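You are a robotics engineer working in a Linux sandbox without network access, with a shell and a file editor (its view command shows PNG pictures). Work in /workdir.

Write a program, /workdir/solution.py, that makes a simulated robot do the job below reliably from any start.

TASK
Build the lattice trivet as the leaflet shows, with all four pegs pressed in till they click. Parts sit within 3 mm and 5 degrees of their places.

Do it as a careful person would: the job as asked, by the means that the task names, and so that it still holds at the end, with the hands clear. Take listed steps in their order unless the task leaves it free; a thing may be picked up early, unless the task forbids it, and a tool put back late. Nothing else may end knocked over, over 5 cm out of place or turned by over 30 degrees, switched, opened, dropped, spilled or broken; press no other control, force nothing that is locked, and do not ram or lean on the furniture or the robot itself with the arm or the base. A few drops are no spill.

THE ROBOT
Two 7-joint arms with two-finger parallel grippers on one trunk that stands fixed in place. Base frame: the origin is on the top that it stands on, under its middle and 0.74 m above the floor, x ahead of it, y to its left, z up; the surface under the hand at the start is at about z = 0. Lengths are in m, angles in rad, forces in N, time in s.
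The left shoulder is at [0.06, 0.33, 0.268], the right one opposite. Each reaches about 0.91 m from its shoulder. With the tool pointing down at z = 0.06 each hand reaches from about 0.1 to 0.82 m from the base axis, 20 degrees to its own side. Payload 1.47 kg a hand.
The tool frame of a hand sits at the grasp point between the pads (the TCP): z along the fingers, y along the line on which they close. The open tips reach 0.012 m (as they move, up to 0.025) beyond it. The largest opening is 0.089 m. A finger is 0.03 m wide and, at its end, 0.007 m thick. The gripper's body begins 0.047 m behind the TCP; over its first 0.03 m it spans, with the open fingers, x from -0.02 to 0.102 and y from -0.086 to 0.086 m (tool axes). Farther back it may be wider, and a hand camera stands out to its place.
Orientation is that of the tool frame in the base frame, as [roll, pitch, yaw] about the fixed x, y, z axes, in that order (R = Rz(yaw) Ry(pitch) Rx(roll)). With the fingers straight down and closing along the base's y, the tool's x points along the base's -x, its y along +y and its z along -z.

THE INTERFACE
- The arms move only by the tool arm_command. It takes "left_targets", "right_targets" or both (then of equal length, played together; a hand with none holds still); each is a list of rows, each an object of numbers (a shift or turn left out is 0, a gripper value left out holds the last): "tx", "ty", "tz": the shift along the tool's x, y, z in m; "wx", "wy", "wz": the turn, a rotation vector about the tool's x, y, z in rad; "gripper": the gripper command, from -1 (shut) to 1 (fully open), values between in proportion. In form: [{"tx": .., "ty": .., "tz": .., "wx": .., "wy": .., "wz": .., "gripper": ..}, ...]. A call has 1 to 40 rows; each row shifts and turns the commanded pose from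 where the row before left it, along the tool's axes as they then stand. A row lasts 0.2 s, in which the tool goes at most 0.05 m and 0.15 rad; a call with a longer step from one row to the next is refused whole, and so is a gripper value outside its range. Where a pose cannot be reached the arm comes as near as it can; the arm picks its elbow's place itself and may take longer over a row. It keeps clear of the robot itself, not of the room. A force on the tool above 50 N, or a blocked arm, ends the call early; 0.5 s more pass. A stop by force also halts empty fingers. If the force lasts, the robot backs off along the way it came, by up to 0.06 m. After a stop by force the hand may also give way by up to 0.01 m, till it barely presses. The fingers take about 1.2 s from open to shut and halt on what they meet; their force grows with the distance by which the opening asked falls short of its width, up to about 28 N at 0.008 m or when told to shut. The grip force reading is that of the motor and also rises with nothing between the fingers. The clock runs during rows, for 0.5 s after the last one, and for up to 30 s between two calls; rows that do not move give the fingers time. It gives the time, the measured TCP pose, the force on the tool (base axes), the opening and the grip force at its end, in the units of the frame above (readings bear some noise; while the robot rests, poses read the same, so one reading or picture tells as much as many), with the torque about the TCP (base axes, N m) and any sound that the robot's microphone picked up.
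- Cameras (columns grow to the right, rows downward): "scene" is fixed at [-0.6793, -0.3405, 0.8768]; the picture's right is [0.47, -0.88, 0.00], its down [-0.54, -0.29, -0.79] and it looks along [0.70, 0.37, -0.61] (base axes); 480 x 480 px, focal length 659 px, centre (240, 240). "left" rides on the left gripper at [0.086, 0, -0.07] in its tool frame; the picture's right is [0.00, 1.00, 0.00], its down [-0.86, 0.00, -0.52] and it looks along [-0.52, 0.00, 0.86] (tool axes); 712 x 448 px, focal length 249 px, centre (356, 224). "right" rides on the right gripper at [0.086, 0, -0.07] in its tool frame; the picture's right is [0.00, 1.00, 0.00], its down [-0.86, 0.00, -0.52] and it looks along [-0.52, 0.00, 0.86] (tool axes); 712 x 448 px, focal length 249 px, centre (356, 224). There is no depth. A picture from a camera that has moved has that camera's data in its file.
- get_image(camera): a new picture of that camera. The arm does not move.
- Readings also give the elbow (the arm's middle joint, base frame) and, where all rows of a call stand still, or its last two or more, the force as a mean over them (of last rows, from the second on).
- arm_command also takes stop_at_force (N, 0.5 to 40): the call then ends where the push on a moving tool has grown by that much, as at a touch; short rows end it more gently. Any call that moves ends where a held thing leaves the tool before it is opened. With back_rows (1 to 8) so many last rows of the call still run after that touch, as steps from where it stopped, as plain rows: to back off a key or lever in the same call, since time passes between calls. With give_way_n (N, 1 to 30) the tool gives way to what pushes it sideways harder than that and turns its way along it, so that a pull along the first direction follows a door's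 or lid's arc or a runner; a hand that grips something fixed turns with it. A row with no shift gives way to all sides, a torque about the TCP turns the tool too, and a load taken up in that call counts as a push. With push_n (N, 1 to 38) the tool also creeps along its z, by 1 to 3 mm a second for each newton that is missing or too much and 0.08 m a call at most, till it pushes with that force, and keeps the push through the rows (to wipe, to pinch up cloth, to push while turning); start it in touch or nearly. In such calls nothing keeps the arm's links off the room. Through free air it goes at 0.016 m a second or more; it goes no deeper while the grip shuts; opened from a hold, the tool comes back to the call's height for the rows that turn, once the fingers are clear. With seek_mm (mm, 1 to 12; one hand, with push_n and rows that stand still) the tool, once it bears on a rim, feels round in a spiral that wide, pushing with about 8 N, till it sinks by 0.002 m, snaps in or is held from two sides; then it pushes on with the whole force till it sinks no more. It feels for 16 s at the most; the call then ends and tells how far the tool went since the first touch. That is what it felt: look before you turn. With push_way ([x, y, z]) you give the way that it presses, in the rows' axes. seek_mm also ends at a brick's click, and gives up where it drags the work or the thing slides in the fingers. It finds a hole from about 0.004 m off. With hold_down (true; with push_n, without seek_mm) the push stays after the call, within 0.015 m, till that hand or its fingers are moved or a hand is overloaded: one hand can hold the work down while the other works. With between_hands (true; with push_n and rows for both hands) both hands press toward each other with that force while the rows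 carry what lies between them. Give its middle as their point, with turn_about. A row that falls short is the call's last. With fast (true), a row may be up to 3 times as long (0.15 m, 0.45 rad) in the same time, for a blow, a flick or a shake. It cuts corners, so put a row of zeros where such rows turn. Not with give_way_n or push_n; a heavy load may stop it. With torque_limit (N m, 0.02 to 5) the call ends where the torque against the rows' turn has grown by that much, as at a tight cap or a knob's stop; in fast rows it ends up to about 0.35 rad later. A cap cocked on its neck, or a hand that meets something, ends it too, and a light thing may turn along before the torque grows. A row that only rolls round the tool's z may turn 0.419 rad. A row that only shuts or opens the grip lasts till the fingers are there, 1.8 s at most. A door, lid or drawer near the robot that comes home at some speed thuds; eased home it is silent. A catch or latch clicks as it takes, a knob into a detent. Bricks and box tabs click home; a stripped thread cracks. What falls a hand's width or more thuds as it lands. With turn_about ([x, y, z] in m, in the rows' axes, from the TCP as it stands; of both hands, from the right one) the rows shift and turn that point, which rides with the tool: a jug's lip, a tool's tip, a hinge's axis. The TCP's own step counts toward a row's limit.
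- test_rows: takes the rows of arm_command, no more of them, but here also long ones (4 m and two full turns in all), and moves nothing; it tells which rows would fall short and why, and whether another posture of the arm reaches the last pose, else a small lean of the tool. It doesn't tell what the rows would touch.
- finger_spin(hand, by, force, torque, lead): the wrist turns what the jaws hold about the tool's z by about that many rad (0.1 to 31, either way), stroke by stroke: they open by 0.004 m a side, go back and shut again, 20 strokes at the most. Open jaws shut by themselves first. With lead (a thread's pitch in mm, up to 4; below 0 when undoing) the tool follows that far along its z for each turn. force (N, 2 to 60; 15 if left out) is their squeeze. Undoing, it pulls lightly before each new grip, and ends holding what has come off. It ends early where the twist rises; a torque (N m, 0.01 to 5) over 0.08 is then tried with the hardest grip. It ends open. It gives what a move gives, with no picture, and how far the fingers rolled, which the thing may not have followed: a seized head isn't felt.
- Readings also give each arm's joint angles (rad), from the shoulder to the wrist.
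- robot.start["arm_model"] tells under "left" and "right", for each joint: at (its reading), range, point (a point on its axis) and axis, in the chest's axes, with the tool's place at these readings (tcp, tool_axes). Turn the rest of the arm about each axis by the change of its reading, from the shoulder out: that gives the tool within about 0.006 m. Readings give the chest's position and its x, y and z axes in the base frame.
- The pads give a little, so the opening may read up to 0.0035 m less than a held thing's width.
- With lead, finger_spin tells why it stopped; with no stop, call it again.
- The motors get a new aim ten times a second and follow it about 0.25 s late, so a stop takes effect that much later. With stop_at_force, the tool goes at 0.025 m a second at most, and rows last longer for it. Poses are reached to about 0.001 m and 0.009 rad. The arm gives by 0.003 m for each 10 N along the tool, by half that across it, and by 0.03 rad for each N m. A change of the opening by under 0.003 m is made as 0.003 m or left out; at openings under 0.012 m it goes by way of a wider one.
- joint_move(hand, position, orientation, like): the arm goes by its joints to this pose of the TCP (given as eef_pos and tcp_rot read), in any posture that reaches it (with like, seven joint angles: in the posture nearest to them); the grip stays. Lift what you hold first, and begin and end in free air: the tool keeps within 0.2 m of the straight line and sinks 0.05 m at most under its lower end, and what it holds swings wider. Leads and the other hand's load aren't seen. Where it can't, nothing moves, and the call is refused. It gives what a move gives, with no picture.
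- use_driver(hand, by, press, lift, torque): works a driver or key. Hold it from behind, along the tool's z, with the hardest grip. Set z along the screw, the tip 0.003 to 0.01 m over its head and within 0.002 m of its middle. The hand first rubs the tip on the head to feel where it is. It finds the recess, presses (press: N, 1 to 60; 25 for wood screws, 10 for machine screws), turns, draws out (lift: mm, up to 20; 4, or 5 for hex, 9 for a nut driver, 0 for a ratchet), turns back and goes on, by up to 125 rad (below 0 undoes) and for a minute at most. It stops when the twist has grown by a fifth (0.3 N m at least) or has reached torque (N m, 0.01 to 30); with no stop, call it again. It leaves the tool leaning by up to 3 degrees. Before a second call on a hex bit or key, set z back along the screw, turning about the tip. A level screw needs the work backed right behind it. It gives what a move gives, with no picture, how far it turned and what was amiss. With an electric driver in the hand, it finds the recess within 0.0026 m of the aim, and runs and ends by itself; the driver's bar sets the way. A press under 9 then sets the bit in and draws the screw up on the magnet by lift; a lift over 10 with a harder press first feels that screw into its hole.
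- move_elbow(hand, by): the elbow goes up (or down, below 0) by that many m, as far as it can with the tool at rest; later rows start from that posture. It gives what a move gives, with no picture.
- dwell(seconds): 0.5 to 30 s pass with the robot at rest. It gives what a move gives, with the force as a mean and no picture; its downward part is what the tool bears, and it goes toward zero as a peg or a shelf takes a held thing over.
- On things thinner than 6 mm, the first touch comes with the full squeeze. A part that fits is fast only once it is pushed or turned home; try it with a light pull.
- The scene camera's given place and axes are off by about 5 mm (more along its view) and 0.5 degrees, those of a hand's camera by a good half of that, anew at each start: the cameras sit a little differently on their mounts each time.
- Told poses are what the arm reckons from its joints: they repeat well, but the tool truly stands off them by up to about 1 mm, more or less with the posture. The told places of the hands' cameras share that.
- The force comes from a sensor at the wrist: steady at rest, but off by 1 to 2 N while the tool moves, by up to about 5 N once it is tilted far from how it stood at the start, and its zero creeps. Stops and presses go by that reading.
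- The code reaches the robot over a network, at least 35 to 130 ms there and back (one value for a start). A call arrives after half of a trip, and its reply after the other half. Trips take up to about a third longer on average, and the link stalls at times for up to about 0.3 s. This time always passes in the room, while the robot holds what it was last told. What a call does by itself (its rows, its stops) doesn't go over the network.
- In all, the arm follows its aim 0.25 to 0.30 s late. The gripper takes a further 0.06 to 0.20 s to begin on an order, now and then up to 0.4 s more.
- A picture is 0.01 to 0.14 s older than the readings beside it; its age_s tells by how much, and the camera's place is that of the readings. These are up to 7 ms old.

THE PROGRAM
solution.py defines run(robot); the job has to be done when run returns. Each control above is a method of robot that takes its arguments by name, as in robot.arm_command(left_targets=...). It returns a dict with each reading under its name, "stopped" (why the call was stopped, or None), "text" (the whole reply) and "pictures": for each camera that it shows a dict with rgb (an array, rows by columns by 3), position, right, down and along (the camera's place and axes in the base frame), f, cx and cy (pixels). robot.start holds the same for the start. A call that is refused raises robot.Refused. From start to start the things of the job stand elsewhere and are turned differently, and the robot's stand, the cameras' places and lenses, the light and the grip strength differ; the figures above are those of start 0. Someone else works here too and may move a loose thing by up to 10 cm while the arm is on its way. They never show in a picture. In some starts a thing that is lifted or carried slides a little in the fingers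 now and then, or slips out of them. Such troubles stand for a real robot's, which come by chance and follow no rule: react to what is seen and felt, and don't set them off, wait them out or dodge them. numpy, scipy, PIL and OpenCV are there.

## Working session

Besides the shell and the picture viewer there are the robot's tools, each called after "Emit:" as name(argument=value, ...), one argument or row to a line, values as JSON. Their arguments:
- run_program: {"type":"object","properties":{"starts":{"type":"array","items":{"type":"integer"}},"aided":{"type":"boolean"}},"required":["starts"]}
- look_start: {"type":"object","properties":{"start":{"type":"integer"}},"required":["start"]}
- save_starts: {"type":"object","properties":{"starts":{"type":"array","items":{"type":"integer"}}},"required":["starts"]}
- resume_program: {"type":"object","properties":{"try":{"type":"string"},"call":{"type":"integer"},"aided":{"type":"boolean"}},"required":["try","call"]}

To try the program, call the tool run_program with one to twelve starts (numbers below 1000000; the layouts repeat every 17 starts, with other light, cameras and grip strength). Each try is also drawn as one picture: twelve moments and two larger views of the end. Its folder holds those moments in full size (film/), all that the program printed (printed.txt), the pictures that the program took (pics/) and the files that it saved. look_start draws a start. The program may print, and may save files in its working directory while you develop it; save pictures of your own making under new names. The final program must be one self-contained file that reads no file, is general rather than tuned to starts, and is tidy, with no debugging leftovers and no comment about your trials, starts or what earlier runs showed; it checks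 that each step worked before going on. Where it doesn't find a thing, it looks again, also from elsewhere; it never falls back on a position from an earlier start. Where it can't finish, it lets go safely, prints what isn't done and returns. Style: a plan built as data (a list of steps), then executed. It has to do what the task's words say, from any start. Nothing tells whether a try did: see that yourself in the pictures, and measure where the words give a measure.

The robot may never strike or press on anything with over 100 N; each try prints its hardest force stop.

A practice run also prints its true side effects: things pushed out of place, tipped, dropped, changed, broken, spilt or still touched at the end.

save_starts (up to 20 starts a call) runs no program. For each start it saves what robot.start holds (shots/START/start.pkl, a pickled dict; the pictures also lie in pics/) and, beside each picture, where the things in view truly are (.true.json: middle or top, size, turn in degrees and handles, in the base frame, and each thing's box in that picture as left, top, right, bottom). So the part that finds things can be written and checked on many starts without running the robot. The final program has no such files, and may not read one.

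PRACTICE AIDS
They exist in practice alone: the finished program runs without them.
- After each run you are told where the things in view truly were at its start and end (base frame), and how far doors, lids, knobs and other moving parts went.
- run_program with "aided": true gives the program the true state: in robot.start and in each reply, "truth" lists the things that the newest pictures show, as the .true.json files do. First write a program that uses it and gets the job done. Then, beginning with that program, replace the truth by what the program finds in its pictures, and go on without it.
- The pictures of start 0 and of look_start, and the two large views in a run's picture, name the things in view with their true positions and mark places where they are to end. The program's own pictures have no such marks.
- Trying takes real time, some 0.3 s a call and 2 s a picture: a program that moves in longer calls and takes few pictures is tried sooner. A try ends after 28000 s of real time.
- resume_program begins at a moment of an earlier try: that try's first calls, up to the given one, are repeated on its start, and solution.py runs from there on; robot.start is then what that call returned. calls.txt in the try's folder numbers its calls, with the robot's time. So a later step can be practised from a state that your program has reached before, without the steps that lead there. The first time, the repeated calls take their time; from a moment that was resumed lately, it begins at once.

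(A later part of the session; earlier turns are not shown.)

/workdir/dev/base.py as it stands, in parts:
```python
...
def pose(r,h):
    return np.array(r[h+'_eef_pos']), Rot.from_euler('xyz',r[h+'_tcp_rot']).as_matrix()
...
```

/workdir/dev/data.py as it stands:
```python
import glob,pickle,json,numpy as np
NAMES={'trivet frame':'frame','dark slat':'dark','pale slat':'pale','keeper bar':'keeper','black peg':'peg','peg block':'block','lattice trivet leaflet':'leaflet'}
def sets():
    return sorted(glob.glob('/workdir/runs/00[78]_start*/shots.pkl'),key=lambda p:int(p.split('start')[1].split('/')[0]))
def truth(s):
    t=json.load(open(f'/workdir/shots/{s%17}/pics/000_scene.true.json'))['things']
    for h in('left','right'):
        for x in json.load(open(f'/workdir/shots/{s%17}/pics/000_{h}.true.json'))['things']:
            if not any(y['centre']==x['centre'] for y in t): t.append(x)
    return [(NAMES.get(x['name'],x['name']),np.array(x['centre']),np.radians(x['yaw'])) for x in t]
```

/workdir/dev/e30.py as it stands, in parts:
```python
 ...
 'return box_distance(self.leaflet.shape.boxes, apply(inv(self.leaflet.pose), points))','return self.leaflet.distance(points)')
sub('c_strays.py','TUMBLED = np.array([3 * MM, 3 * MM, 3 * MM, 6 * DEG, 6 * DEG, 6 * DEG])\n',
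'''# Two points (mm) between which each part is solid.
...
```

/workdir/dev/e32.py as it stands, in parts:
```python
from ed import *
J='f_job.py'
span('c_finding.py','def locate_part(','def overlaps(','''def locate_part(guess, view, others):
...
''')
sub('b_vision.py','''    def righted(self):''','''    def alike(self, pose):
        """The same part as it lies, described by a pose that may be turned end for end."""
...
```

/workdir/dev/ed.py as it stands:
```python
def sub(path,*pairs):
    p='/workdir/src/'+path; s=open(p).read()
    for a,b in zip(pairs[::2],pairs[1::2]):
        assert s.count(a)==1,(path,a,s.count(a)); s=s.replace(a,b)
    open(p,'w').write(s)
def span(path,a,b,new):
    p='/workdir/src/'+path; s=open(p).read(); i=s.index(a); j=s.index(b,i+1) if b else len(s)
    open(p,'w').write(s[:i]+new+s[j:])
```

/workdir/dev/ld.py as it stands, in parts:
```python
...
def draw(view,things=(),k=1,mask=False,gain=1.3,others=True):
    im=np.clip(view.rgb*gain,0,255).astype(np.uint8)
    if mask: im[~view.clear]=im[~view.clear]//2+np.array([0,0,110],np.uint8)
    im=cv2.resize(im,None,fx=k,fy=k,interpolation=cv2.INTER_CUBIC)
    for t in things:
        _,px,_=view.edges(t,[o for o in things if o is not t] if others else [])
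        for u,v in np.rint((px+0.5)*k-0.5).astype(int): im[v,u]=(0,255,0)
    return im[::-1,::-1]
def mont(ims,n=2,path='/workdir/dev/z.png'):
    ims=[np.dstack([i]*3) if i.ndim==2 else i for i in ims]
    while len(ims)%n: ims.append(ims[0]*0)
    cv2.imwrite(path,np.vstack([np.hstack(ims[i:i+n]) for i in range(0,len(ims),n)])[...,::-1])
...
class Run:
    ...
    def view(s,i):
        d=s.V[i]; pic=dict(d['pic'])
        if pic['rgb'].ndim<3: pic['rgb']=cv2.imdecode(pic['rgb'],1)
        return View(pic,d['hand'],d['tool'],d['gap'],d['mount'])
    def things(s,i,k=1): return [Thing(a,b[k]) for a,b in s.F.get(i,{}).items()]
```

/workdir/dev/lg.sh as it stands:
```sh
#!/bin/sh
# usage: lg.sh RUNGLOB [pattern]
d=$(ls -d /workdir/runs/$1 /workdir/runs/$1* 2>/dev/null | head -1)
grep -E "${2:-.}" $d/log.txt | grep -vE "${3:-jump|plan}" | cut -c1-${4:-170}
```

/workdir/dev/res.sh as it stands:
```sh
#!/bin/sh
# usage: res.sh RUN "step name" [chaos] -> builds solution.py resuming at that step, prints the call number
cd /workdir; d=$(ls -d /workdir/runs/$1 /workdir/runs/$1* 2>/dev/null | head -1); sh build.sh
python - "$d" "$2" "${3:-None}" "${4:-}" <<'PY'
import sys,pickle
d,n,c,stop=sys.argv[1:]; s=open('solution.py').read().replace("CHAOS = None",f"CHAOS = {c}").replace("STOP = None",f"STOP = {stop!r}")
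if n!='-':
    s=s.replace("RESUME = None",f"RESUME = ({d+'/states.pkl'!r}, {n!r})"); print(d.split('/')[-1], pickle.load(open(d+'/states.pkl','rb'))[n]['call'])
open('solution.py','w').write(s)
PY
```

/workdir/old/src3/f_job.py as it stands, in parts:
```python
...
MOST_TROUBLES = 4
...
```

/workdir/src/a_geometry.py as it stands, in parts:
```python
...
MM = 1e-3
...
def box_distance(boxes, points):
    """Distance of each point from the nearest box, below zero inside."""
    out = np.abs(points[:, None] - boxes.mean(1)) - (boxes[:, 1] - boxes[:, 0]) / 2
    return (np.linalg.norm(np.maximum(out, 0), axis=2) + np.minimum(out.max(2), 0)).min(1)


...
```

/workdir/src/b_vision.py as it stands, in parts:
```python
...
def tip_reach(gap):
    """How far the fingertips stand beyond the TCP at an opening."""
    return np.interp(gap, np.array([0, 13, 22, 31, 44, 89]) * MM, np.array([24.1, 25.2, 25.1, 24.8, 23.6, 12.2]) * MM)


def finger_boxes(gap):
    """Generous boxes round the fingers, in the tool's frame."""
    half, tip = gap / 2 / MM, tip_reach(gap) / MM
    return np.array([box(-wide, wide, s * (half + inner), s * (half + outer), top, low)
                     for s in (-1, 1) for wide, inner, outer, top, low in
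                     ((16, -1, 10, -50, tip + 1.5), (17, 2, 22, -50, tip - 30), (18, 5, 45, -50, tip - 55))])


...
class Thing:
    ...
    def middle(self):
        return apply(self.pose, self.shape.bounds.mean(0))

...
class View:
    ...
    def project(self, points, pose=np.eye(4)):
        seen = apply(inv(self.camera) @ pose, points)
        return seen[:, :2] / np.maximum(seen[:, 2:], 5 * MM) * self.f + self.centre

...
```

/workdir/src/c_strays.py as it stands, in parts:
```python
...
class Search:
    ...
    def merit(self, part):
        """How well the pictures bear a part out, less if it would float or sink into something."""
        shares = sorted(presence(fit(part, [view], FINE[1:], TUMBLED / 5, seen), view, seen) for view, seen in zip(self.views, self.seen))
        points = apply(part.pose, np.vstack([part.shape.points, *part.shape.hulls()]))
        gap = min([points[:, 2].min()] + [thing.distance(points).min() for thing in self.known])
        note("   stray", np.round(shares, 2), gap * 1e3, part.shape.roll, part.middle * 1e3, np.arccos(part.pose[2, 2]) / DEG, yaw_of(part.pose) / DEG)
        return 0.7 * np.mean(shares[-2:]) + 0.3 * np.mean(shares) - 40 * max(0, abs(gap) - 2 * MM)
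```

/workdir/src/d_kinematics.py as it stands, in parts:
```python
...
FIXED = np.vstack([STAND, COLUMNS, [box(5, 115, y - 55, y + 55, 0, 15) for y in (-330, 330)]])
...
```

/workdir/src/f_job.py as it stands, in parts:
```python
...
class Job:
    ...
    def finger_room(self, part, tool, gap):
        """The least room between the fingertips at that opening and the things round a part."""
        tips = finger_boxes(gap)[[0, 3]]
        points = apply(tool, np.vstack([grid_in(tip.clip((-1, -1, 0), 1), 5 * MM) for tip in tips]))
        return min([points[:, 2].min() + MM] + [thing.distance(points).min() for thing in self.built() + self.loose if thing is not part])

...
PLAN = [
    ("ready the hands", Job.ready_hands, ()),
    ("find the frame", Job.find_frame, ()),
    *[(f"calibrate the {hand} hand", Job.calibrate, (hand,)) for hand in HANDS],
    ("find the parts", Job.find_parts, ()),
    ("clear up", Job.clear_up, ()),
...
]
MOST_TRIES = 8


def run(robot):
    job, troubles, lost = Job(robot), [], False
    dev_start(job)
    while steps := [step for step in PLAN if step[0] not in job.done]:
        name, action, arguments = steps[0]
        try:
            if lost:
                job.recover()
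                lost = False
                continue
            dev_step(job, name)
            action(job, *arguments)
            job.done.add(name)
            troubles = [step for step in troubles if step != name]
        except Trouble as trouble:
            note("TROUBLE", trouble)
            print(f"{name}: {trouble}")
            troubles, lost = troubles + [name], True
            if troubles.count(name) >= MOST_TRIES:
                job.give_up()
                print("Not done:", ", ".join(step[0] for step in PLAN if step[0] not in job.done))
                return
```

```bash
cd /workdir/dev && python - <<'E'
from ld import *
R=Run('034'); ims=[]
for i in (31,47,63,64):
    v=R.view(i); th=[t for t in R.things(i) if t.kind=='peg']
    im=draw(v,th,k=2)
    ims.append(im[100:560,450:1000])
    print([ (t['centre'],t['yaw'],t.get('tilt')) for t in R.V[i]['truth'] if 'peg' in t['name'] and t.get('tilt',0)>20], th[0].middle*1e3, th[0].pose[:3,2], v.gap)
mont(ims,2)
E
sh lg.sh 034 '^\[6[3-6]\|' xx 150 | grep -v stray
```

```text
[([0.27, -0.074, 0.007], 103.0, 85)] [269.87 -73.4    8.03] [0.85 0.52 0.1 ] 0.022
[([0.27, -0.074, 0.007], 103.0, 85)] [270.61 -73.38   8.82] [0.85 0.52 0.07] 0.022
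[([0.27, -0.074, 0.007], 103.0, 85)] [269.81 -72.69   8.01] [0.84 0.52 0.14] 0.022
[([0.269, -0.074, 0.052], 105.0, 86)] [269.54 -72.86  57.82] [0.84 0.52 0.13] 0.0148
[63|1073] hunt peg 0.8221 0 [270.42 -73.43   7.81] 81.99 T[ 1. -0. -1.] tilt 85
[63|1073] found True {} ['peg']
[63|1073] STEP clear up4
[63|1073] plan [(1.1, 'r', -21, 35, True), (2.1, 'r', -22, 45, True), (3.3, 'l', -21, 35, True), (4.3, 'l', -22, 45, True)]
[63|1075] jump right [ 0.34 -0.14  0.16] [ 0.79 -0.37 -0.2   2.61 -0.09  0.9  -1.62] 0.01787
[63|1076] jump right [0.22 0.01 0.14] [ 0.54  0.44  0.46  1.87  0.16  1.62 -2.71] 0.008975
[63|1077] jump right [ 0.29 -0.06  0.08] [ 0.4   0.53  0.41  1.92  0.    1.53 -2.86] 0.0215
[64|1081] see peg 0.7872 [-0.25  1.01 -0.1   4.02  2.37  0.  ] 5.954
[64|1086] grip 14.8 [-0.22  0.47 -0.39  1.34 -0.44  0.99]
[65|1089] held (0.75, 64) [-0.33 -0.07  0.34 -2.49 -0.73 -0.01] 14.8 T[ 1. -1. -1.] tilt 86
[65|1091] jump right [0.22 0.01 0.14] [ 0.45  0.46  0.56  1.87  0.12  1.61 -2.67] 0.008179
[65|1092] jump right [ 0.35 -0.17  0.28] [ 1.02 -0.16 -0.21  2.09 -0.43  1.68 -0.68] 0.02836
[65|1093] jump right [ 0.28 -0.1   0.08] [ 1.21  0.16 -0.21  2.32 -0.3   1.2  -0.38] 0.1043
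[66|1096] held (0.82, 61) [-0.37  0.32 -0.07 -1.09  0.11  0.  ] 14.4 T[ 2. -0. -2.] tilt 4
[66|1096] block 0.831 [-0.22 -0.08 -0.64 -4.65  5.37  0.88]
[66|1099] put away [-0.19  0.63  6.87  0.92 -1.83  2.31] [-0.9 -0.3  0.9]
[66|1101] STEP start peg 1
[66|1101] plan [(0.0, 'r', 0, 0, False), (0.0, 'r', 0, 0, False), (0.0, 'r', 0, 0, False), (0.1, 'r', 0, 0, False)]
[66|1104] jump right [ 0.28 -0.02  0.15] [ 0.87 -0.2   0.08  2.48  0.02  0.86  0.15] 0.01598
[66|1105] jump right [ 0.28 -0.12  0.09] [ 0.73 -0.32  0.02  2.8   0.02  0.66 -0.04] 0.03311
```

View /workdir/dev/z.png

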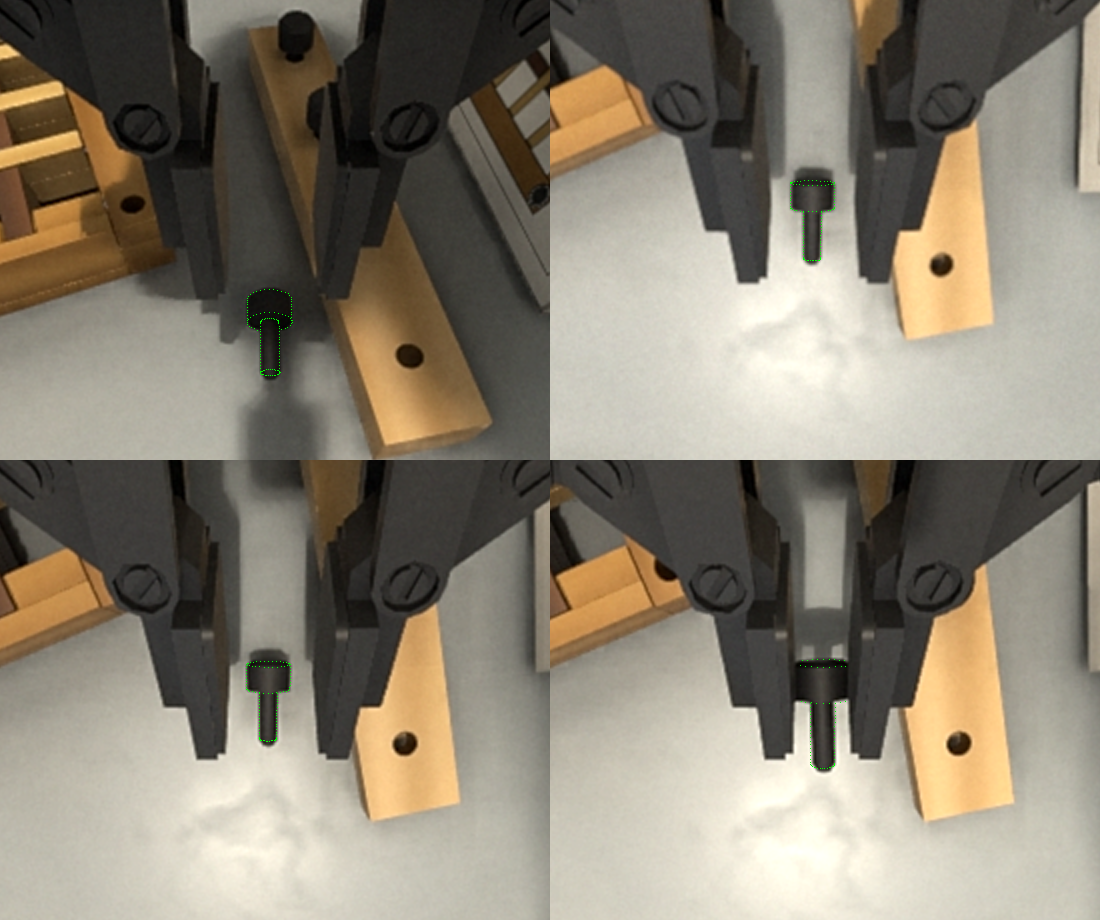

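```bash
cd /workdir/dev && python - <<'E'
from ld import *
R=Run('034'); v=R.view(63); k=4
im=cv2.resize(np.clip(v.rgb*1.8,0,255).astype(np.uint8),None,fx=k,fy=k,interpolation=cv2.INTER_CUBIC)
tip=tip_reach(v.gap); half=v.gap/2
for x,col in ((.015,(255,0,0)),(.008,(0,255,0))):
  for dz in range(0,45,5):
    for dy in (0,5,10,15,20):
        u,w=(v.project(np.array([[x,-(half+dy*MM),tip-dz*MM]]),v.tool)[0]+.5)*k
        if x>.01: cv2.circle(im,(int(u),int(w)),2,col,-1)
        u,w=(v.project(np.array([[x,(half+dy*MM),tip-dz*MM]]),v.tool)[0]+.5)*k
        if x<.01: cv2.circle(im,(int(u),int(w)),2,col,-1)
mont([im[::-1,::-1][200:900,1050:1800]],1)
E
```

```text
(no output)
```

View /workdir/dev/z.png

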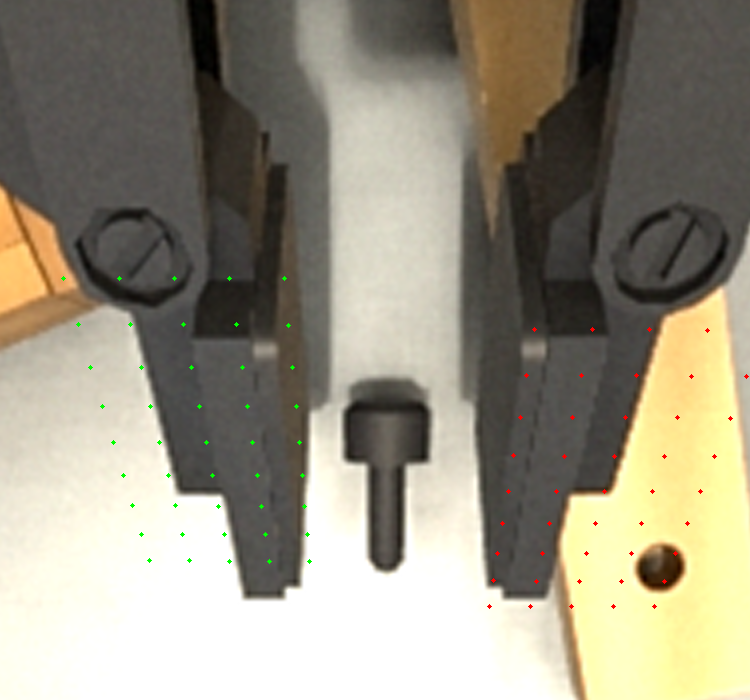

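```bash
cd /workdir/dev && python - <<'E'
from ed import *
sub('b_vision.py',
'''((16, -1, 10, -50, tip + 1.5), (17, 2, 22, -50, tip - 30), (18, 5, 45, -50, tip - 55))])''',
'''((16, -1, 10, -50, tip + 1.5), (10, 2, 14, -50, tip - 12.5), (17, 2, 22, -50, tip - 30),
                      (18, 5, 45, -50, tip - 55))])''')
sub('f_job.py',
'''finger_boxes(gap)[[0, 3]]''','''finger_boxes(gap)[[0, 1, 4, 5]]''',
'''MOST_TRIES = 8
''','''MOST_TROUBLES, MOST_ALIKE = 8, 4
''',
'''            troubles = [step for step in troubles if step != name]
''','''            troubles[name].clear()
''',
'''            troubles, lost = troubles + [name], True
            if troubles.count(name) >= MOST_TRIES:
''','''            troubles[name].append(str(trouble))
            lost = True
            if len(troubles[name]) >= MOST_TROUBLES or troubles[name].count(str(trouble)) >= MOST_ALIKE:
''',
'''Job(robot), [], False''','''Job(robot), {name: [] for name, _, _ in PLAN}, False''')
sub('c_strays.py',
'''less if it would float or sink into something."""''','''less if it would float, sink into something or lie on the robot."""''',
'''        return 0.7 * np.mean(shares[-2:]) + 0.3 * np.mean(shares) - 40 * max(0, abs(gap) - 2 * MM)''',
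'''        on_robot = box_distance(FIXED, part.middle[None])[0] < 5 * MM
        return 0.7 * np.mean(shares[-2:]) + 0.3 * np.mean(shares) - 40 * max(0, abs(gap) - 2 * MM) - on_robot''')
E
sh res.sh 034 - None
```

```text
(no output)
```

Emit:
run_program(
  starts=[46,34,35,36,37,38,39,40,41],
  aided=true,
)

```text
start 46: the program ran to its end; ended at 1501 s after 1191 calls; force stops 0; side effects: none; picture: runs/035_start46/film.png
truly, at the start (base frame, m): trivet frame middle [0.207, 0.187, 0.013], turned -90.0 degrees; dark slat middle [0.233, 0.355, 0.01], turned -14.0 degrees; pale slat middle [0.201, 0.059, 0.01], turned 3.0 degrees; dark slat middle [0.2, 0.429, 0.01], turned -4.0 degrees; pale slat middle [0.199, 0.02, 0.01], turned -3.0 degrees; dark slat middle [0.175, 0.473, 0.01], turned -4.0 degrees; pale slat middle [0.178, -0.02, 0.01], turned 4.0 degrees; dark slat middle [0.193, 0.503, 0.01], turned 0.0 degrees; pale slat middle [0.168, -0.067, 0.01], turned -2.0 degrees; keeper bar middle [0.126, 0.573, 0.005], turned -24.0 degrees; keeper bar middle [0.108, -0.153, 0.005], turned -25.0 degrees; black peg middle [0.356, 0.193, 0.019], turned -84.0 degrees; black peg middle [0.361, 0.143, 0.019], turned -84.0 degrees; black peg middle [0.366, 0.093, 0.019], turned -84.0 degrees; black peg middle [0.371, 0.044, 0.019], turned -84.0 degrees; lattice trivet leaflet middle [0.507, 0.225, 0.133], turned -88.0 degrees
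truly, at the end (base frame, m): trivet frame middle [0.23, 0.072, 0.013], turned -82.0 degrees; dark slat middle [0.277, 0.079, 0.016], turned 98.0 degrees; pale slat middle [0.223, 0.119, 0.016], turned 8.0 degrees; dark slat middle [0.214, 0.07, 0.016], turned 98.0 degrees; pale slat middle [0.228, 0.088, 0.016], turned 8.0 degrees; dark slat middle [0.182, 0.065, 0.016], turned 98.0 degrees; pale slat middle [0.232, 0.056, 0.016], turned 8.0 degrees; dark slat middle [0.246, 0.074, 0.016], turned -82.0 degrees; pale slat middle [0.236, 0.025, 0.016], turned -172.0 degrees; keeper bar middle [0.145, 0.061, 0.021], turned 98.0 degrees; keeper bar middle [0.315, 0.084, 0.021], turned -82.0 degrees; black peg middle [0.303, 0.169, 0.021], turned 8.0 degrees; black peg middle [0.156, -0.025, 0.021], turned 52.0 degrees; black peg middle [0.133, 0.146, 0.021], turned -172.0 degrees
press in peg 1: the part is not to be seen in its place
clear up: the part is not where it was
real 2023 views 158 MB 448 cpu 299

start 34: the program ran to its end; ended at 921 s after 785 calls; force stops 0; side effects: none; picture: runs/035_start34/film.png
truly, at the start (base frame, m): trivet frame middle [0.303, 0.162, 0.013], turned -138.0 degrees; dark slat middle [0.516, 0.17, 0.01], turned -47.0 degrees; pale slat middle [0.271, -0.001, 0.01], turned -49.0 degrees; dark slat middle [0.486, 0.256, 0.01], turned -50.0 degrees; pale slat middle [0.138, 0.049, 0.01], turned -45.0 degrees; dark slat middle [0.518, 0.296, 0.01], turned -47.0 degrees; pale slat middle [0.244, -0.115, 0.01], turned -37.0 degrees; dark slat middle [0.503, 0.383, 0.01], turned -54.0 degrees; pale slat middle [0.18, -0.13, 0.01], turned -33.0 degrees; keeper bar middle [0.54, 0.444, 0.005], turned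 -44.0 degrees; keeper bar middle [0.081, -0.166, 0.005], turned -68.0 degrees; black peg middle [0.46, 0.095, 0.019], turned -142.0 degrees; black peg middle [0.421, 0.065, 0.019], turned -142.0 degrees; black peg middle [0.382, 0.034, 0.019], turned -142.0 degrees; black peg middle [0.342, 0.003, 0.019], turned -142.0 degrees; lattice trivet leaflet middle [0.553, -0.078, 0.133], turned -135.0 degrees
truly, at the end (base frame, m): trivet frame middle [0.306, 0.161, 0.013], turned -138.0 degrees; dark slat middle [0.338, 0.125, 0.016], turned -138.0 degrees; pale slat middle [0.27, 0.129, 0.016], turned -48.0 degrees; dark slat middle [0.316, 0.149, 0.016], turned 42.0 degrees; pale slat middle [0.318, 0.172, 0.016], turned -48.0 degrees; dark slat middle [0.295, 0.173, 0.016], turned 42.0 degrees; pale slat middle [0.294, 0.15, 0.016], turned -48.0 degrees; dark slat middle [0.274, 0.197, 0.016], turned -138.0 degrees; pale slat middle [0.341, 0.193, 0.016], turned -48.0 degrees; keeper bar middle [0.364, 0.097, 0.021], turned 42.0 degrees; keeper bar middle [0.249, 0.225, 0.021], turned 42.0 degrees; black peg middle [0.299, 0.04, 0.021], turned -139.0 degrees; black peg middle [0.427, 0.154, 0.021], turned -137.0 degrees; black peg middle [0.185, 0.168, 0.021], turned -93.0 degrees; black peg middle [0.313, 0.282, 0.021], turned -93.0 degrees; lattice trivet leaflet middle [0.553, -0.078, 0.133], turned -135.0 degrees
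real 1390 views 98 MB 349 cpu 128

start 35: the program ran to its end; ended at 930 s after 807 calls; force stops 0; side effects: none; picture: runs/035_start35/film.png
truly, at the start (base frame, m): trivet frame middle [0.267, 0.173, 0.013], turned -147.0 degrees; dark slat middle [0.304, 0.328, 0.01], turned -47.0 degrees; pale slat middle [0.181, 0.056, 0.01], turned -42.0 degrees; dark slat middle [0.491, 0.228, 0.01], turned -60.0 degrees; pale slat middle [0.236, -0.053, 0.01], turned -47.0 degrees; dark slat middle [0.476, 0.334, 0.01], turned -45.0 degrees; pale slat middle [0.083, 0.083, 0.01], turned -34.0 degrees; dark slat middle [0.484, 0.395, 0.01], turned -39.0 degrees; pale slat middle [0.168, -0.095, 0.01], turned -49.0 degrees; keeper bar middle [0.528, 0.45, 0.005], turned -44.0 degrees; keeper bar middle [0.098, -0.144, 0.005], turned -68.0 degrees; black peg middle [0.461, 0.123, 0.019], turned -141.0 degrees; black peg middle [0.421, 0.092, 0.019], turned -141.0 degrees; black peg middle [0.382, 0.06, 0.019], turned -141.0 degrees; black peg middle [0.343, 0.029, 0.019], turned -141.0 degrees; lattice trivet leaflet middle [0.551, -0.005, 0.133], turned -132.0 degrees
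truly, at the end (base frame, m): trivet frame middle [0.283, 0.155, 0.013], turned -139.0 degrees; dark slat middle [0.251, 0.191, 0.016], turned -139.0 degrees; pale slat middle [0.319, 0.187, 0.016], turned -48.0 degrees; dark slat middle [0.272, 0.167, 0.016], turned -138.0 degrees; pale slat middle [0.295, 0.166, 0.016], turned -48.0 degrees; dark slat middle [0.293, 0.143, 0.016], turned 42.0 degrees; pale slat middle [0.247, 0.123, 0.016], turned -48.0 degrees; dark slat middle [0.315, 0.119, 0.016], turned 42.0 degrees; pale slat middle [0.271, 0.145, 0.016], turned -49.0 degrees; keeper bar middle [0.34, 0.091, 0.021], turned 41.0 degrees; keeper bar middle [0.225, 0.22, 0.021], turned -138.0 degrees; black peg middle [0.275, 0.034, 0.021], turned -138.0 degrees; black peg middle [0.29, 0.277, 0.021], turned -93.0 degrees; black peg middle [0.404, 0.148, 0.021], turned -139.0 degrees; black peg middle [0.161, 0.163, 0.021], turned -93.0 degrees; lattice trivet leaflet middle [0.551, -0.005, 0.133], turned -132.0 degrees
real 1418 views 100 MB 366 cpu 128

start 36: the program ran to its end; ended at 1427 s after 1145 calls; force stops 0; side effects: none; picture: runs/035_start36/film.png
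truly, at the start (base frame, m): trivet frame middle [0.262, 0.12, 0.013], turned -121.0 degrees; dark slat middle [0.442, 0.159, 0.01], turned -56.0 degrees; pale slat middle [0.171, -0.013, 0.01], turned -40.0 degrees; dark slat middle [0.364, 0.31, 0.01], turned -46.0 degrees; pale slat middle [0.14, -0.052, 0.01], turned -49.0 degrees; dark slat middle [0.497, 0.235, 0.01], turned -46.0 degrees; pale slat middle [0.12, -0.096, 0.01], turned -42.0 degrees; dark slat middle [0.415, 0.377, 0.01], turned -50.0 degrees; pale slat middle [0.087, -0.134, 0.01], turned -56.0 degrees; keeper bar middle [0.613, 0.285, 0.005], turned -68.0 degrees; keeper bar middle [-0.01, -0.129, 0.005], turned -57.0 degrees; black peg middle [0.39, -0.033, 0.019], turned -140.0 degrees; black peg middle [0.351, -0.065, 0.019], turned -140.0 degrees; black peg middle [0.313, -0.096, 0.019], turned -140.0 degrees; black peg middle [0.274, -0.128, 0.019], turned -140.0 degrees; lattice trivet leaflet middle [0.529, -0.131, 0.133], turned -133.0 degrees
truly, at the end (base frame, m): trivet frame middle [0.273, -0.013, 0.024], turned -134.0 degrees; dark slat middle [0.307, -0.045, 0.031], turned -134.0 degrees; pale slat middle [0.239, -0.046, 0.027], turned 136.0 degrees; dark slat middle [0.284, -0.023, 0.028], turned -134.0 degrees; pale slat middle [0.261, -0.023, 0.027], turned 136.0 degrees; dark slat middle [0.261, -0.001, 0.025], turned -134.0 degrees; pale slat middle [0.284, 0.0, 0.026], turned -44.0 degrees; dark slat middle [0.238, 0.021, 0.022], turned -134.0 degrees; pale slat middle [0.306, 0.023, 0.026], turned -44.0 degrees; keeper bar middle [0.334, -0.071, 0.04], turned -134.0 degrees; keeper bar middle [0.211, 0.048, 0.023], turned -134.0 degrees; black peg middle [0.274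, -0.133, 0.042], turned -68.0 degrees; black peg middle [0.393, -0.009, 0.045], turned -109.0 degrees; black peg middle [0.27, 0.11, 0.029], turned -135.0 degrees; black peg middle [0.151, -0.014, 0.031], turned -88.0 degrees; lattice trivet leaflet middle [0.529, -0.131, 0.133], turned -133.0 degrees
calibrate the left hand: the frame is not where it was
lay pale slat 1: the frame is not where it was
start peg 3: the keeper's hole is not to be seen
lay keeper 1: the part is not to be seen in its place
press in peg 1: the part is not to be seen in its place
clear up: the left arm fell short
clear up: the left arm fell short
clear up: the left arm fell short
clear up: the left arm fell short
Not done: clear up, press in peg 1, press in peg 2, press in peg 3, press in peg 4, check the trivet, stand back
real 2195 views 176 MB 448 cpu 283

start 37: the program ran to its end; ended at 1036 s after 867 calls; force stops 0; side effects: none; picture: runs/035_start37/film.png
truly, at the start (base frame, m): trivet frame middle [0.257, 0.103, 0.013], turned -146.0 degrees; dark slat middle [0.406, 0.184, 0.01], turned -31.0 degrees; pale slat middle [0.196, -0.041, 0.01], turned -46.0 degrees; dark slat middle [0.418, 0.261, 0.01], turned -41.0 degrees; pale slat middle [0.159, -0.078, 0.01], turned -45.0 degrees; dark slat middle [0.475, 0.265, 0.01], turned -48.0 degrees; pale slat middle [0.146, -0.12, 0.01], turned -47.0 degrees; dark slat middle [0.521, 0.282, 0.01], turned -42.0 degrees; pale slat middle [0.094, -0.115, 0.01], turned -45.0 degrees; keeper bar middle [0.544, 0.358, 0.005], turned -26.0 degrees; keeper bar middle [0.042, -0.154, 0.005], turned -65.0 degrees; black peg middle [0.473, 0.028, 0.019], turned -144.0 degrees; black peg middle [0.433, -0.001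, 0.019], turned -144.0 degrees; black peg middle [0.392, -0.031, 0.019], turned -144.0 degrees; black peg middle [0.352, -0.061, 0.019], turned -144.0 degrees; lattice trivet leaflet middle [0.56, -0.083, 0.133], turned -136.0 degrees
truly, at the end (base frame, m): trivet frame middle [0.263, 0.104, 0.013], turned -146.0 degrees; dark slat middle [0.291, 0.065, 0.016], turned 34.0 degrees; pale slat middle [0.224, 0.077, 0.016], turned -56.0 degrees; dark slat middle [0.272, 0.091, 0.016], turned -146.0 degrees; pale slat middle [0.25, 0.095, 0.016], turned -56.0 degrees; dark slat middle [0.254, 0.118, 0.016], turned -146.0 degrees; pale slat middle [0.277, 0.113, 0.016], turned -56.0 degrees; dark slat middle [0.236, 0.144, 0.016], turned 34.0 degrees; pale slat middle [0.303, 0.131, 0.016], turned -56.0 degrees; keeper bar middle [0.312, 0.033, 0.021], turned 34.0 degrees; keeper bar middle [0.216, 0.175, 0.021], turned -146.0 degrees; black peg middle [0.286, 0.224, 0.021], turned 170.0 degrees; black peg middle [0.383, 0.081, 0.021], turned 169.0 degrees; black peg middle [0.241, -0.015, 0.021], turned 169.0 degrees; black peg middle [0.144, 0.127, 0.021], turned -101.0 degrees; lattice trivet leaflet middle [0.56, -0.083, 0.133], turned -136.0 degrees
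lay dark slat 3: the part has turned in the fingers
real 1613 views 114 MB 337 cpu 161

start 38: the program ran to its end; ended at 1070 s after 893 calls; force stops 0; side effects: none; picture: runs/035_start38/film.png
truly, at the start (base frame, m): trivet frame middle [0.275, 0.1, 0.013], turned -118.0 degrees; dark slat middle [0.392, 0.219, 0.01], turned -51.0 degrees; pale slat middle [0.176, -0.009, 0.01], turned -43.0 degrees; dark slat middle [0.434, 0.25, 0.01], turned -47.0 degrees; pale slat middle [0.188, -0.088, 0.01], turned -36.0 degrees; dark slat middle [0.438, 0.298, 0.01], turned -52.0 degrees; pale slat middle [0.121, -0.094, 0.01], turned -40.0 degrees; dark slat middle [0.464, 0.335, 0.01], turned -49.0 degrees; pale slat middle [0.108, -0.13, 0.01], turned -45.0 degrees; keeper bar middle [0.589, 0.332, 0.005], turned -67.0 degrees; keeper bar middle [0.098, -0.218, 0.005], turned -68.0 degrees; black peg middle [0.493, 0.089, 0.019], turned -135.0 degrees; black peg middle [0.457, 0.054, 0.019], turned -135.0 degrees; black peg middle [0.421, 0.018, 0.019], turned -135.0 degrees; black peg middle [0.386, -0.017, 0.019], turned -135.0 degrees; lattice trivet leaflet middle [0.558, -0.06, 0.133], turned -133.0 degrees
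truly, at the end (base frame, m): trivet frame middle [0.278, 0.1, 0.013], turned -118.0 degrees; dark slat middle [0.235, 0.123, 0.016], turned -118.0 degrees; pale slat middle [0.3, 0.142, 0.016], turned -28.0 degrees; dark slat middle [0.264, 0.107, 0.016], turned -118.0 degrees; pale slat middle [0.285, 0.114, 0.016], turned -28.0 degrees; dark slat middle [0.292, 0.093, 0.016], turned 62.0 degrees; pale slat middle [0.27, 0.086, 0.016], turned -28.0 degrees; dark slat middle [0.32, 0.078, 0.016], turned -118.0 degrees; pale slat middle [0.256, 0.058, 0.016], turned -28.0 degrees; keeper bar middle [0.202, 0.141, 0.021], turned -118.0 degrees; keeper bar middle [0.354, 0.06, 0.021], turned 62.0 degrees; black peg middle [0.161, 0.064, 0.021], turned -163.0 degrees; black peg middle [0.314, -0.016, 0.021], turned -163.0 degrees; black peg middle [0.242, 0.217, 0.021], turned -118.0 degrees; black peg middle [0.394, 0.136, 0.021], turned -118.0 degrees
lay dark slat 3: the part has turned in the fingers
real 1679 views 114 MB 331 cpu 161

start 39: the program ran to its end; ended at 861 s after 770 calls; force stops 0; side effects: none; picture: runs/035_start39/film.png
truly, at the start (base frame, m): trivet frame middle [0.314, 0.167, 0.013], turned -125.0 degrees; dark slat middle [0.438, 0.237, 0.01], turned -45.0 degrees; pale slat middle [0.206, 0.035, 0.01], turned -44.0 degrees; dark slat middle [0.412, 0.321, 0.01], turned -49.0 degrees; pale slat middle [0.198, -0.038, 0.01], turned -50.0 degrees; dark slat middle [0.463, 0.338, 0.01], turned -52.0 degrees; pale slat middle [0.202, -0.111, 0.01], turned -44.0 degrees; dark slat middle [0.523, 0.335, 0.01], turned -49.0 degrees; pale slat middle [0.129, -0.08, 0.01], turned -45.0 degrees; keeper bar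 middle [0.547, 0.398, 0.005], turned -50.0 degrees; keeper bar middle [0.098, -0.153, 0.005], turned -21.0 degrees; black peg middle [0.475, 0.051, 0.019], turned -146.0 degrees; black peg middle [0.434, 0.023, 0.019], turned -146.0 degrees; black peg middle [0.393, -0.006, 0.019], turned -146.0 degrees; black peg middle [0.352, -0.034, 0.019], turned -146.0 degrees; peg block middle [0.413, 0.009, 0.009], turned -146.0 degrees
truly, at the end (base frame, m): trivet frame middle [0.318, 0.165, 0.013], turned -125.0 degrees; dark slat middle [0.357, 0.138, 0.016], turned -125.0 degrees; pale slat middle [0.29, 0.126, 0.016], turned -35.0 degrees; dark slat middle [0.331, 0.156, 0.016], turned 55.0 degrees; pale slat middle [0.309, 0.152, 0.016], turned -35.0 degrees; dark slat middle [0.304, 0.174, 0.016], turned -125.0 degrees; pale slat middle [0.327, 0.178, 0.016], turned -35.0 degrees; dark slat middle [0.278, 0.193, 0.016], turned 55.0 degrees; pale slat middle [0.345, 0.204, 0.016], turned -35.0 degrees; keeper bar middle [0.389, 0.116, 0.021], turned 55.0 degrees; keeper bar middle [0.248, 0.215, 0.021], turned -125.0 degrees; black peg middle [0.297, 0.285, 0.021], turned -170.0 degrees; black peg middle [0.339, 0.045, 0.021], turned -125.0 degrees; black peg middle [0.198, 0.144, 0.021], turned -125.0 degrees; black peg middle [0.438, 0.186, 0.021], turned -125.0 degrees; lattice trivet leaflet middle [0.551, -0.083, 0.133], turned -136.0 degrees
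real 1341 views 98 MB 347 cpu 124

start 40: the program ran to its end; ended at 1011 s after 853 calls; force stops 0; side effects: none; picture: runs/035_start40/film.png
truly, at the start (base frame, m): trivet frame middle [0.257, 0.116, 0.013], turned -143.0 degrees; dark slat middle [0.405, 0.176, 0.01], turned -59.0 degrees; pale slat middle [0.162, 0.025, 0.01], turned -48.0 degrees; dark slat middle [0.441, 0.229, 0.01], turned -43.0 degrees; pale slat middle [0.114, -0.013, 0.01], turned -47.0 degrees; dark slat middle [0.533, 0.185, 0.01], turned -42.0 degrees; pale slat middle [0.132, -0.096, 0.01], turned -51.0 degrees; dark slat middle [0.501, 0.28, 0.01], turned -39.0 degrees; pale slat middle [0.093, -0.112, 0.01], turned -49.0 degrees; keeper bar middle [0.503, 0.351, 0.005], turned -52.0 degrees; keeper bar middle [0.08, -0.199, 0.005], turned -67.0 degrees; black peg middle [0.429, 0.011, 0.019], turned -142.0 degrees; black peg middle [0.389, -0.02, 0.019], turned -142.0 degrees; black peg middle [0.35, -0.051, 0.019], turned -142.0 degrees; black peg middle [0.311, -0.081, 0.019], turned -142.0 degrees; lattice trivet leaflet middle [0.496, -0.157, 0.133], turned -138.0 degrees
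truly, at the end (base frame, m): trivet frame middle [0.284, 0.105, 0.013], turned -144.0 degrees; dark slat middle [0.256, 0.145, 0.016], turned -144.0 degrees; pale slat middle [0.323, 0.133, 0.016], turned -54.0 degrees; dark slat middle [0.275, 0.119, 0.016], turned -144.0 degrees; pale slat middle [0.245, 0.078, 0.016], turned -54.0 degrees; dark slat middle [0.294, 0.093, 0.016], turned 36.0 degrees; pale slat middle [0.297, 0.115, 0.016], turned -54.0 degrees; dark slat middle [0.312, 0.066, 0.016], turned -144.0 degrees; pale slat middle [0.271, 0.096, 0.016], turned -54.0 degrees; keeper bar middle [0.235, 0.176, 0.021], turned -144.0 degrees; keeper bar middle [0.335, 0.036, 0.021], turned 36.0 degrees; black peg middle [0.304, 0.225, 0.021], turned -144.0 degrees; black peg middle [0.264, -0.015, 0.021], turned -144.0 degrees; black peg middle [0.164, 0.125, 0.021], turned -100.0 degrees; black peg middle [0.404, 0.085, 0.021], turned -99.0 degrees; lattice trivet leaflet middle [0.496, -0.157, 0.133], turned -138.0 degrees
calibrate the left hand: the frame is not where it was
real 1530 views 109 MB 349 cpu 131

start 41: the program ran to its end; ended at 981 s after 792 calls; force stops 1, the hardest at 50 N; side effects: none; picture: runs/035_start41/film.png
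truly, at the start (base frame, m): trivet frame middle [0.32, 0.134, 0.013], turned -141.0 degrees; dark slat middle [0.42, 0.25, 0.01], turned -40.0 degrees; pale slat middle [0.147, 0.072, 0.01], turned -42.0 degrees; dark slat middle [0.455, 0.269, 0.01], turned -46.0 degrees; pale slat middle [0.208, -0.05, 0.01], turned -50.0 degrees; dark slat middle [0.474, 0.311, 0.01], turned -48.0 degrees; pale slat middle [0.15, -0.048, 0.01], turned -45.0 degrees; dark slat middle [0.606, 0.278, 0.01], turned -42.0 degrees; pale slat middle [0.138, -0.109, 0.01], turned -47.0 degrees; keeper bar middle [0.508, 0.462, 0.005], turned -74.0 degrees; keeper bar middle [0.073, -0.156, 0.005], turned -17.0 degrees; black peg middle [0.445, 0.017, 0.019], turned -147.0 degrees; black peg middle [0.403, -0.01, 0.019], turned -147.0 degrees; black peg middle [0.362, -0.038, 0.019], turned -147.0 degrees; black peg middle [0.32, -0.066, 0.019], turned -147.0 degrees; lattice trivet leaflet middle [0.501, -0.144, 0.133], turned -130.0 degrees
truly, at the end (base frame, m): trivet frame middle [0.324, 0.134, 0.013], turned -142.0 degrees; dark slat middle [0.353, 0.096, 0.016], turned -142.0 degrees; pale slat middle [0.311, 0.124, 0.016], turned -52.0 degrees; dark slat middle [0.333, 0.121, 0.016], turned -142.0 degrees; pale slat middle [0.286, 0.104, 0.016], turned -52.0 degrees; dark slat middle [0.313, 0.146, 0.016], turned 38.0 degrees; pale slat middle [0.336, 0.144, 0.016], turned -52.0 degrees; dark slat middle [0.293, 0.171, 0.016], turned 38.0 degrees; pale slat middle [0.361, 0.163, 0.016], turned -52.0 degrees; keeper bar middle [0.377, 0.067, 0.021], turned 38.0 degrees; keeper bar middle [0.27, 0.201, 0.021], turned 39.0 degrees; black peg middle [0.337, 0.255, 0.021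], turned 174.0 degrees; black peg middle [0.31, 0.013, 0.022], turned -142.0 degrees; black peg middle [0.203, 0.148, 0.021], turned -97.0 degrees; black peg middle [0.444, 0.12, 0.021], turned 173.0 degrees; lattice trivet leaflet middle [0.501, -0.144, 0.133], turned -130.0 degrees
lay keeper 2: the left arm stopped in row 12 (left hand): the force on the tool passed its limit at 50 N (the readings are from after the stop); the commanded pose is now the measured one
real 1461 views 104 MB 353 cpu 154
```

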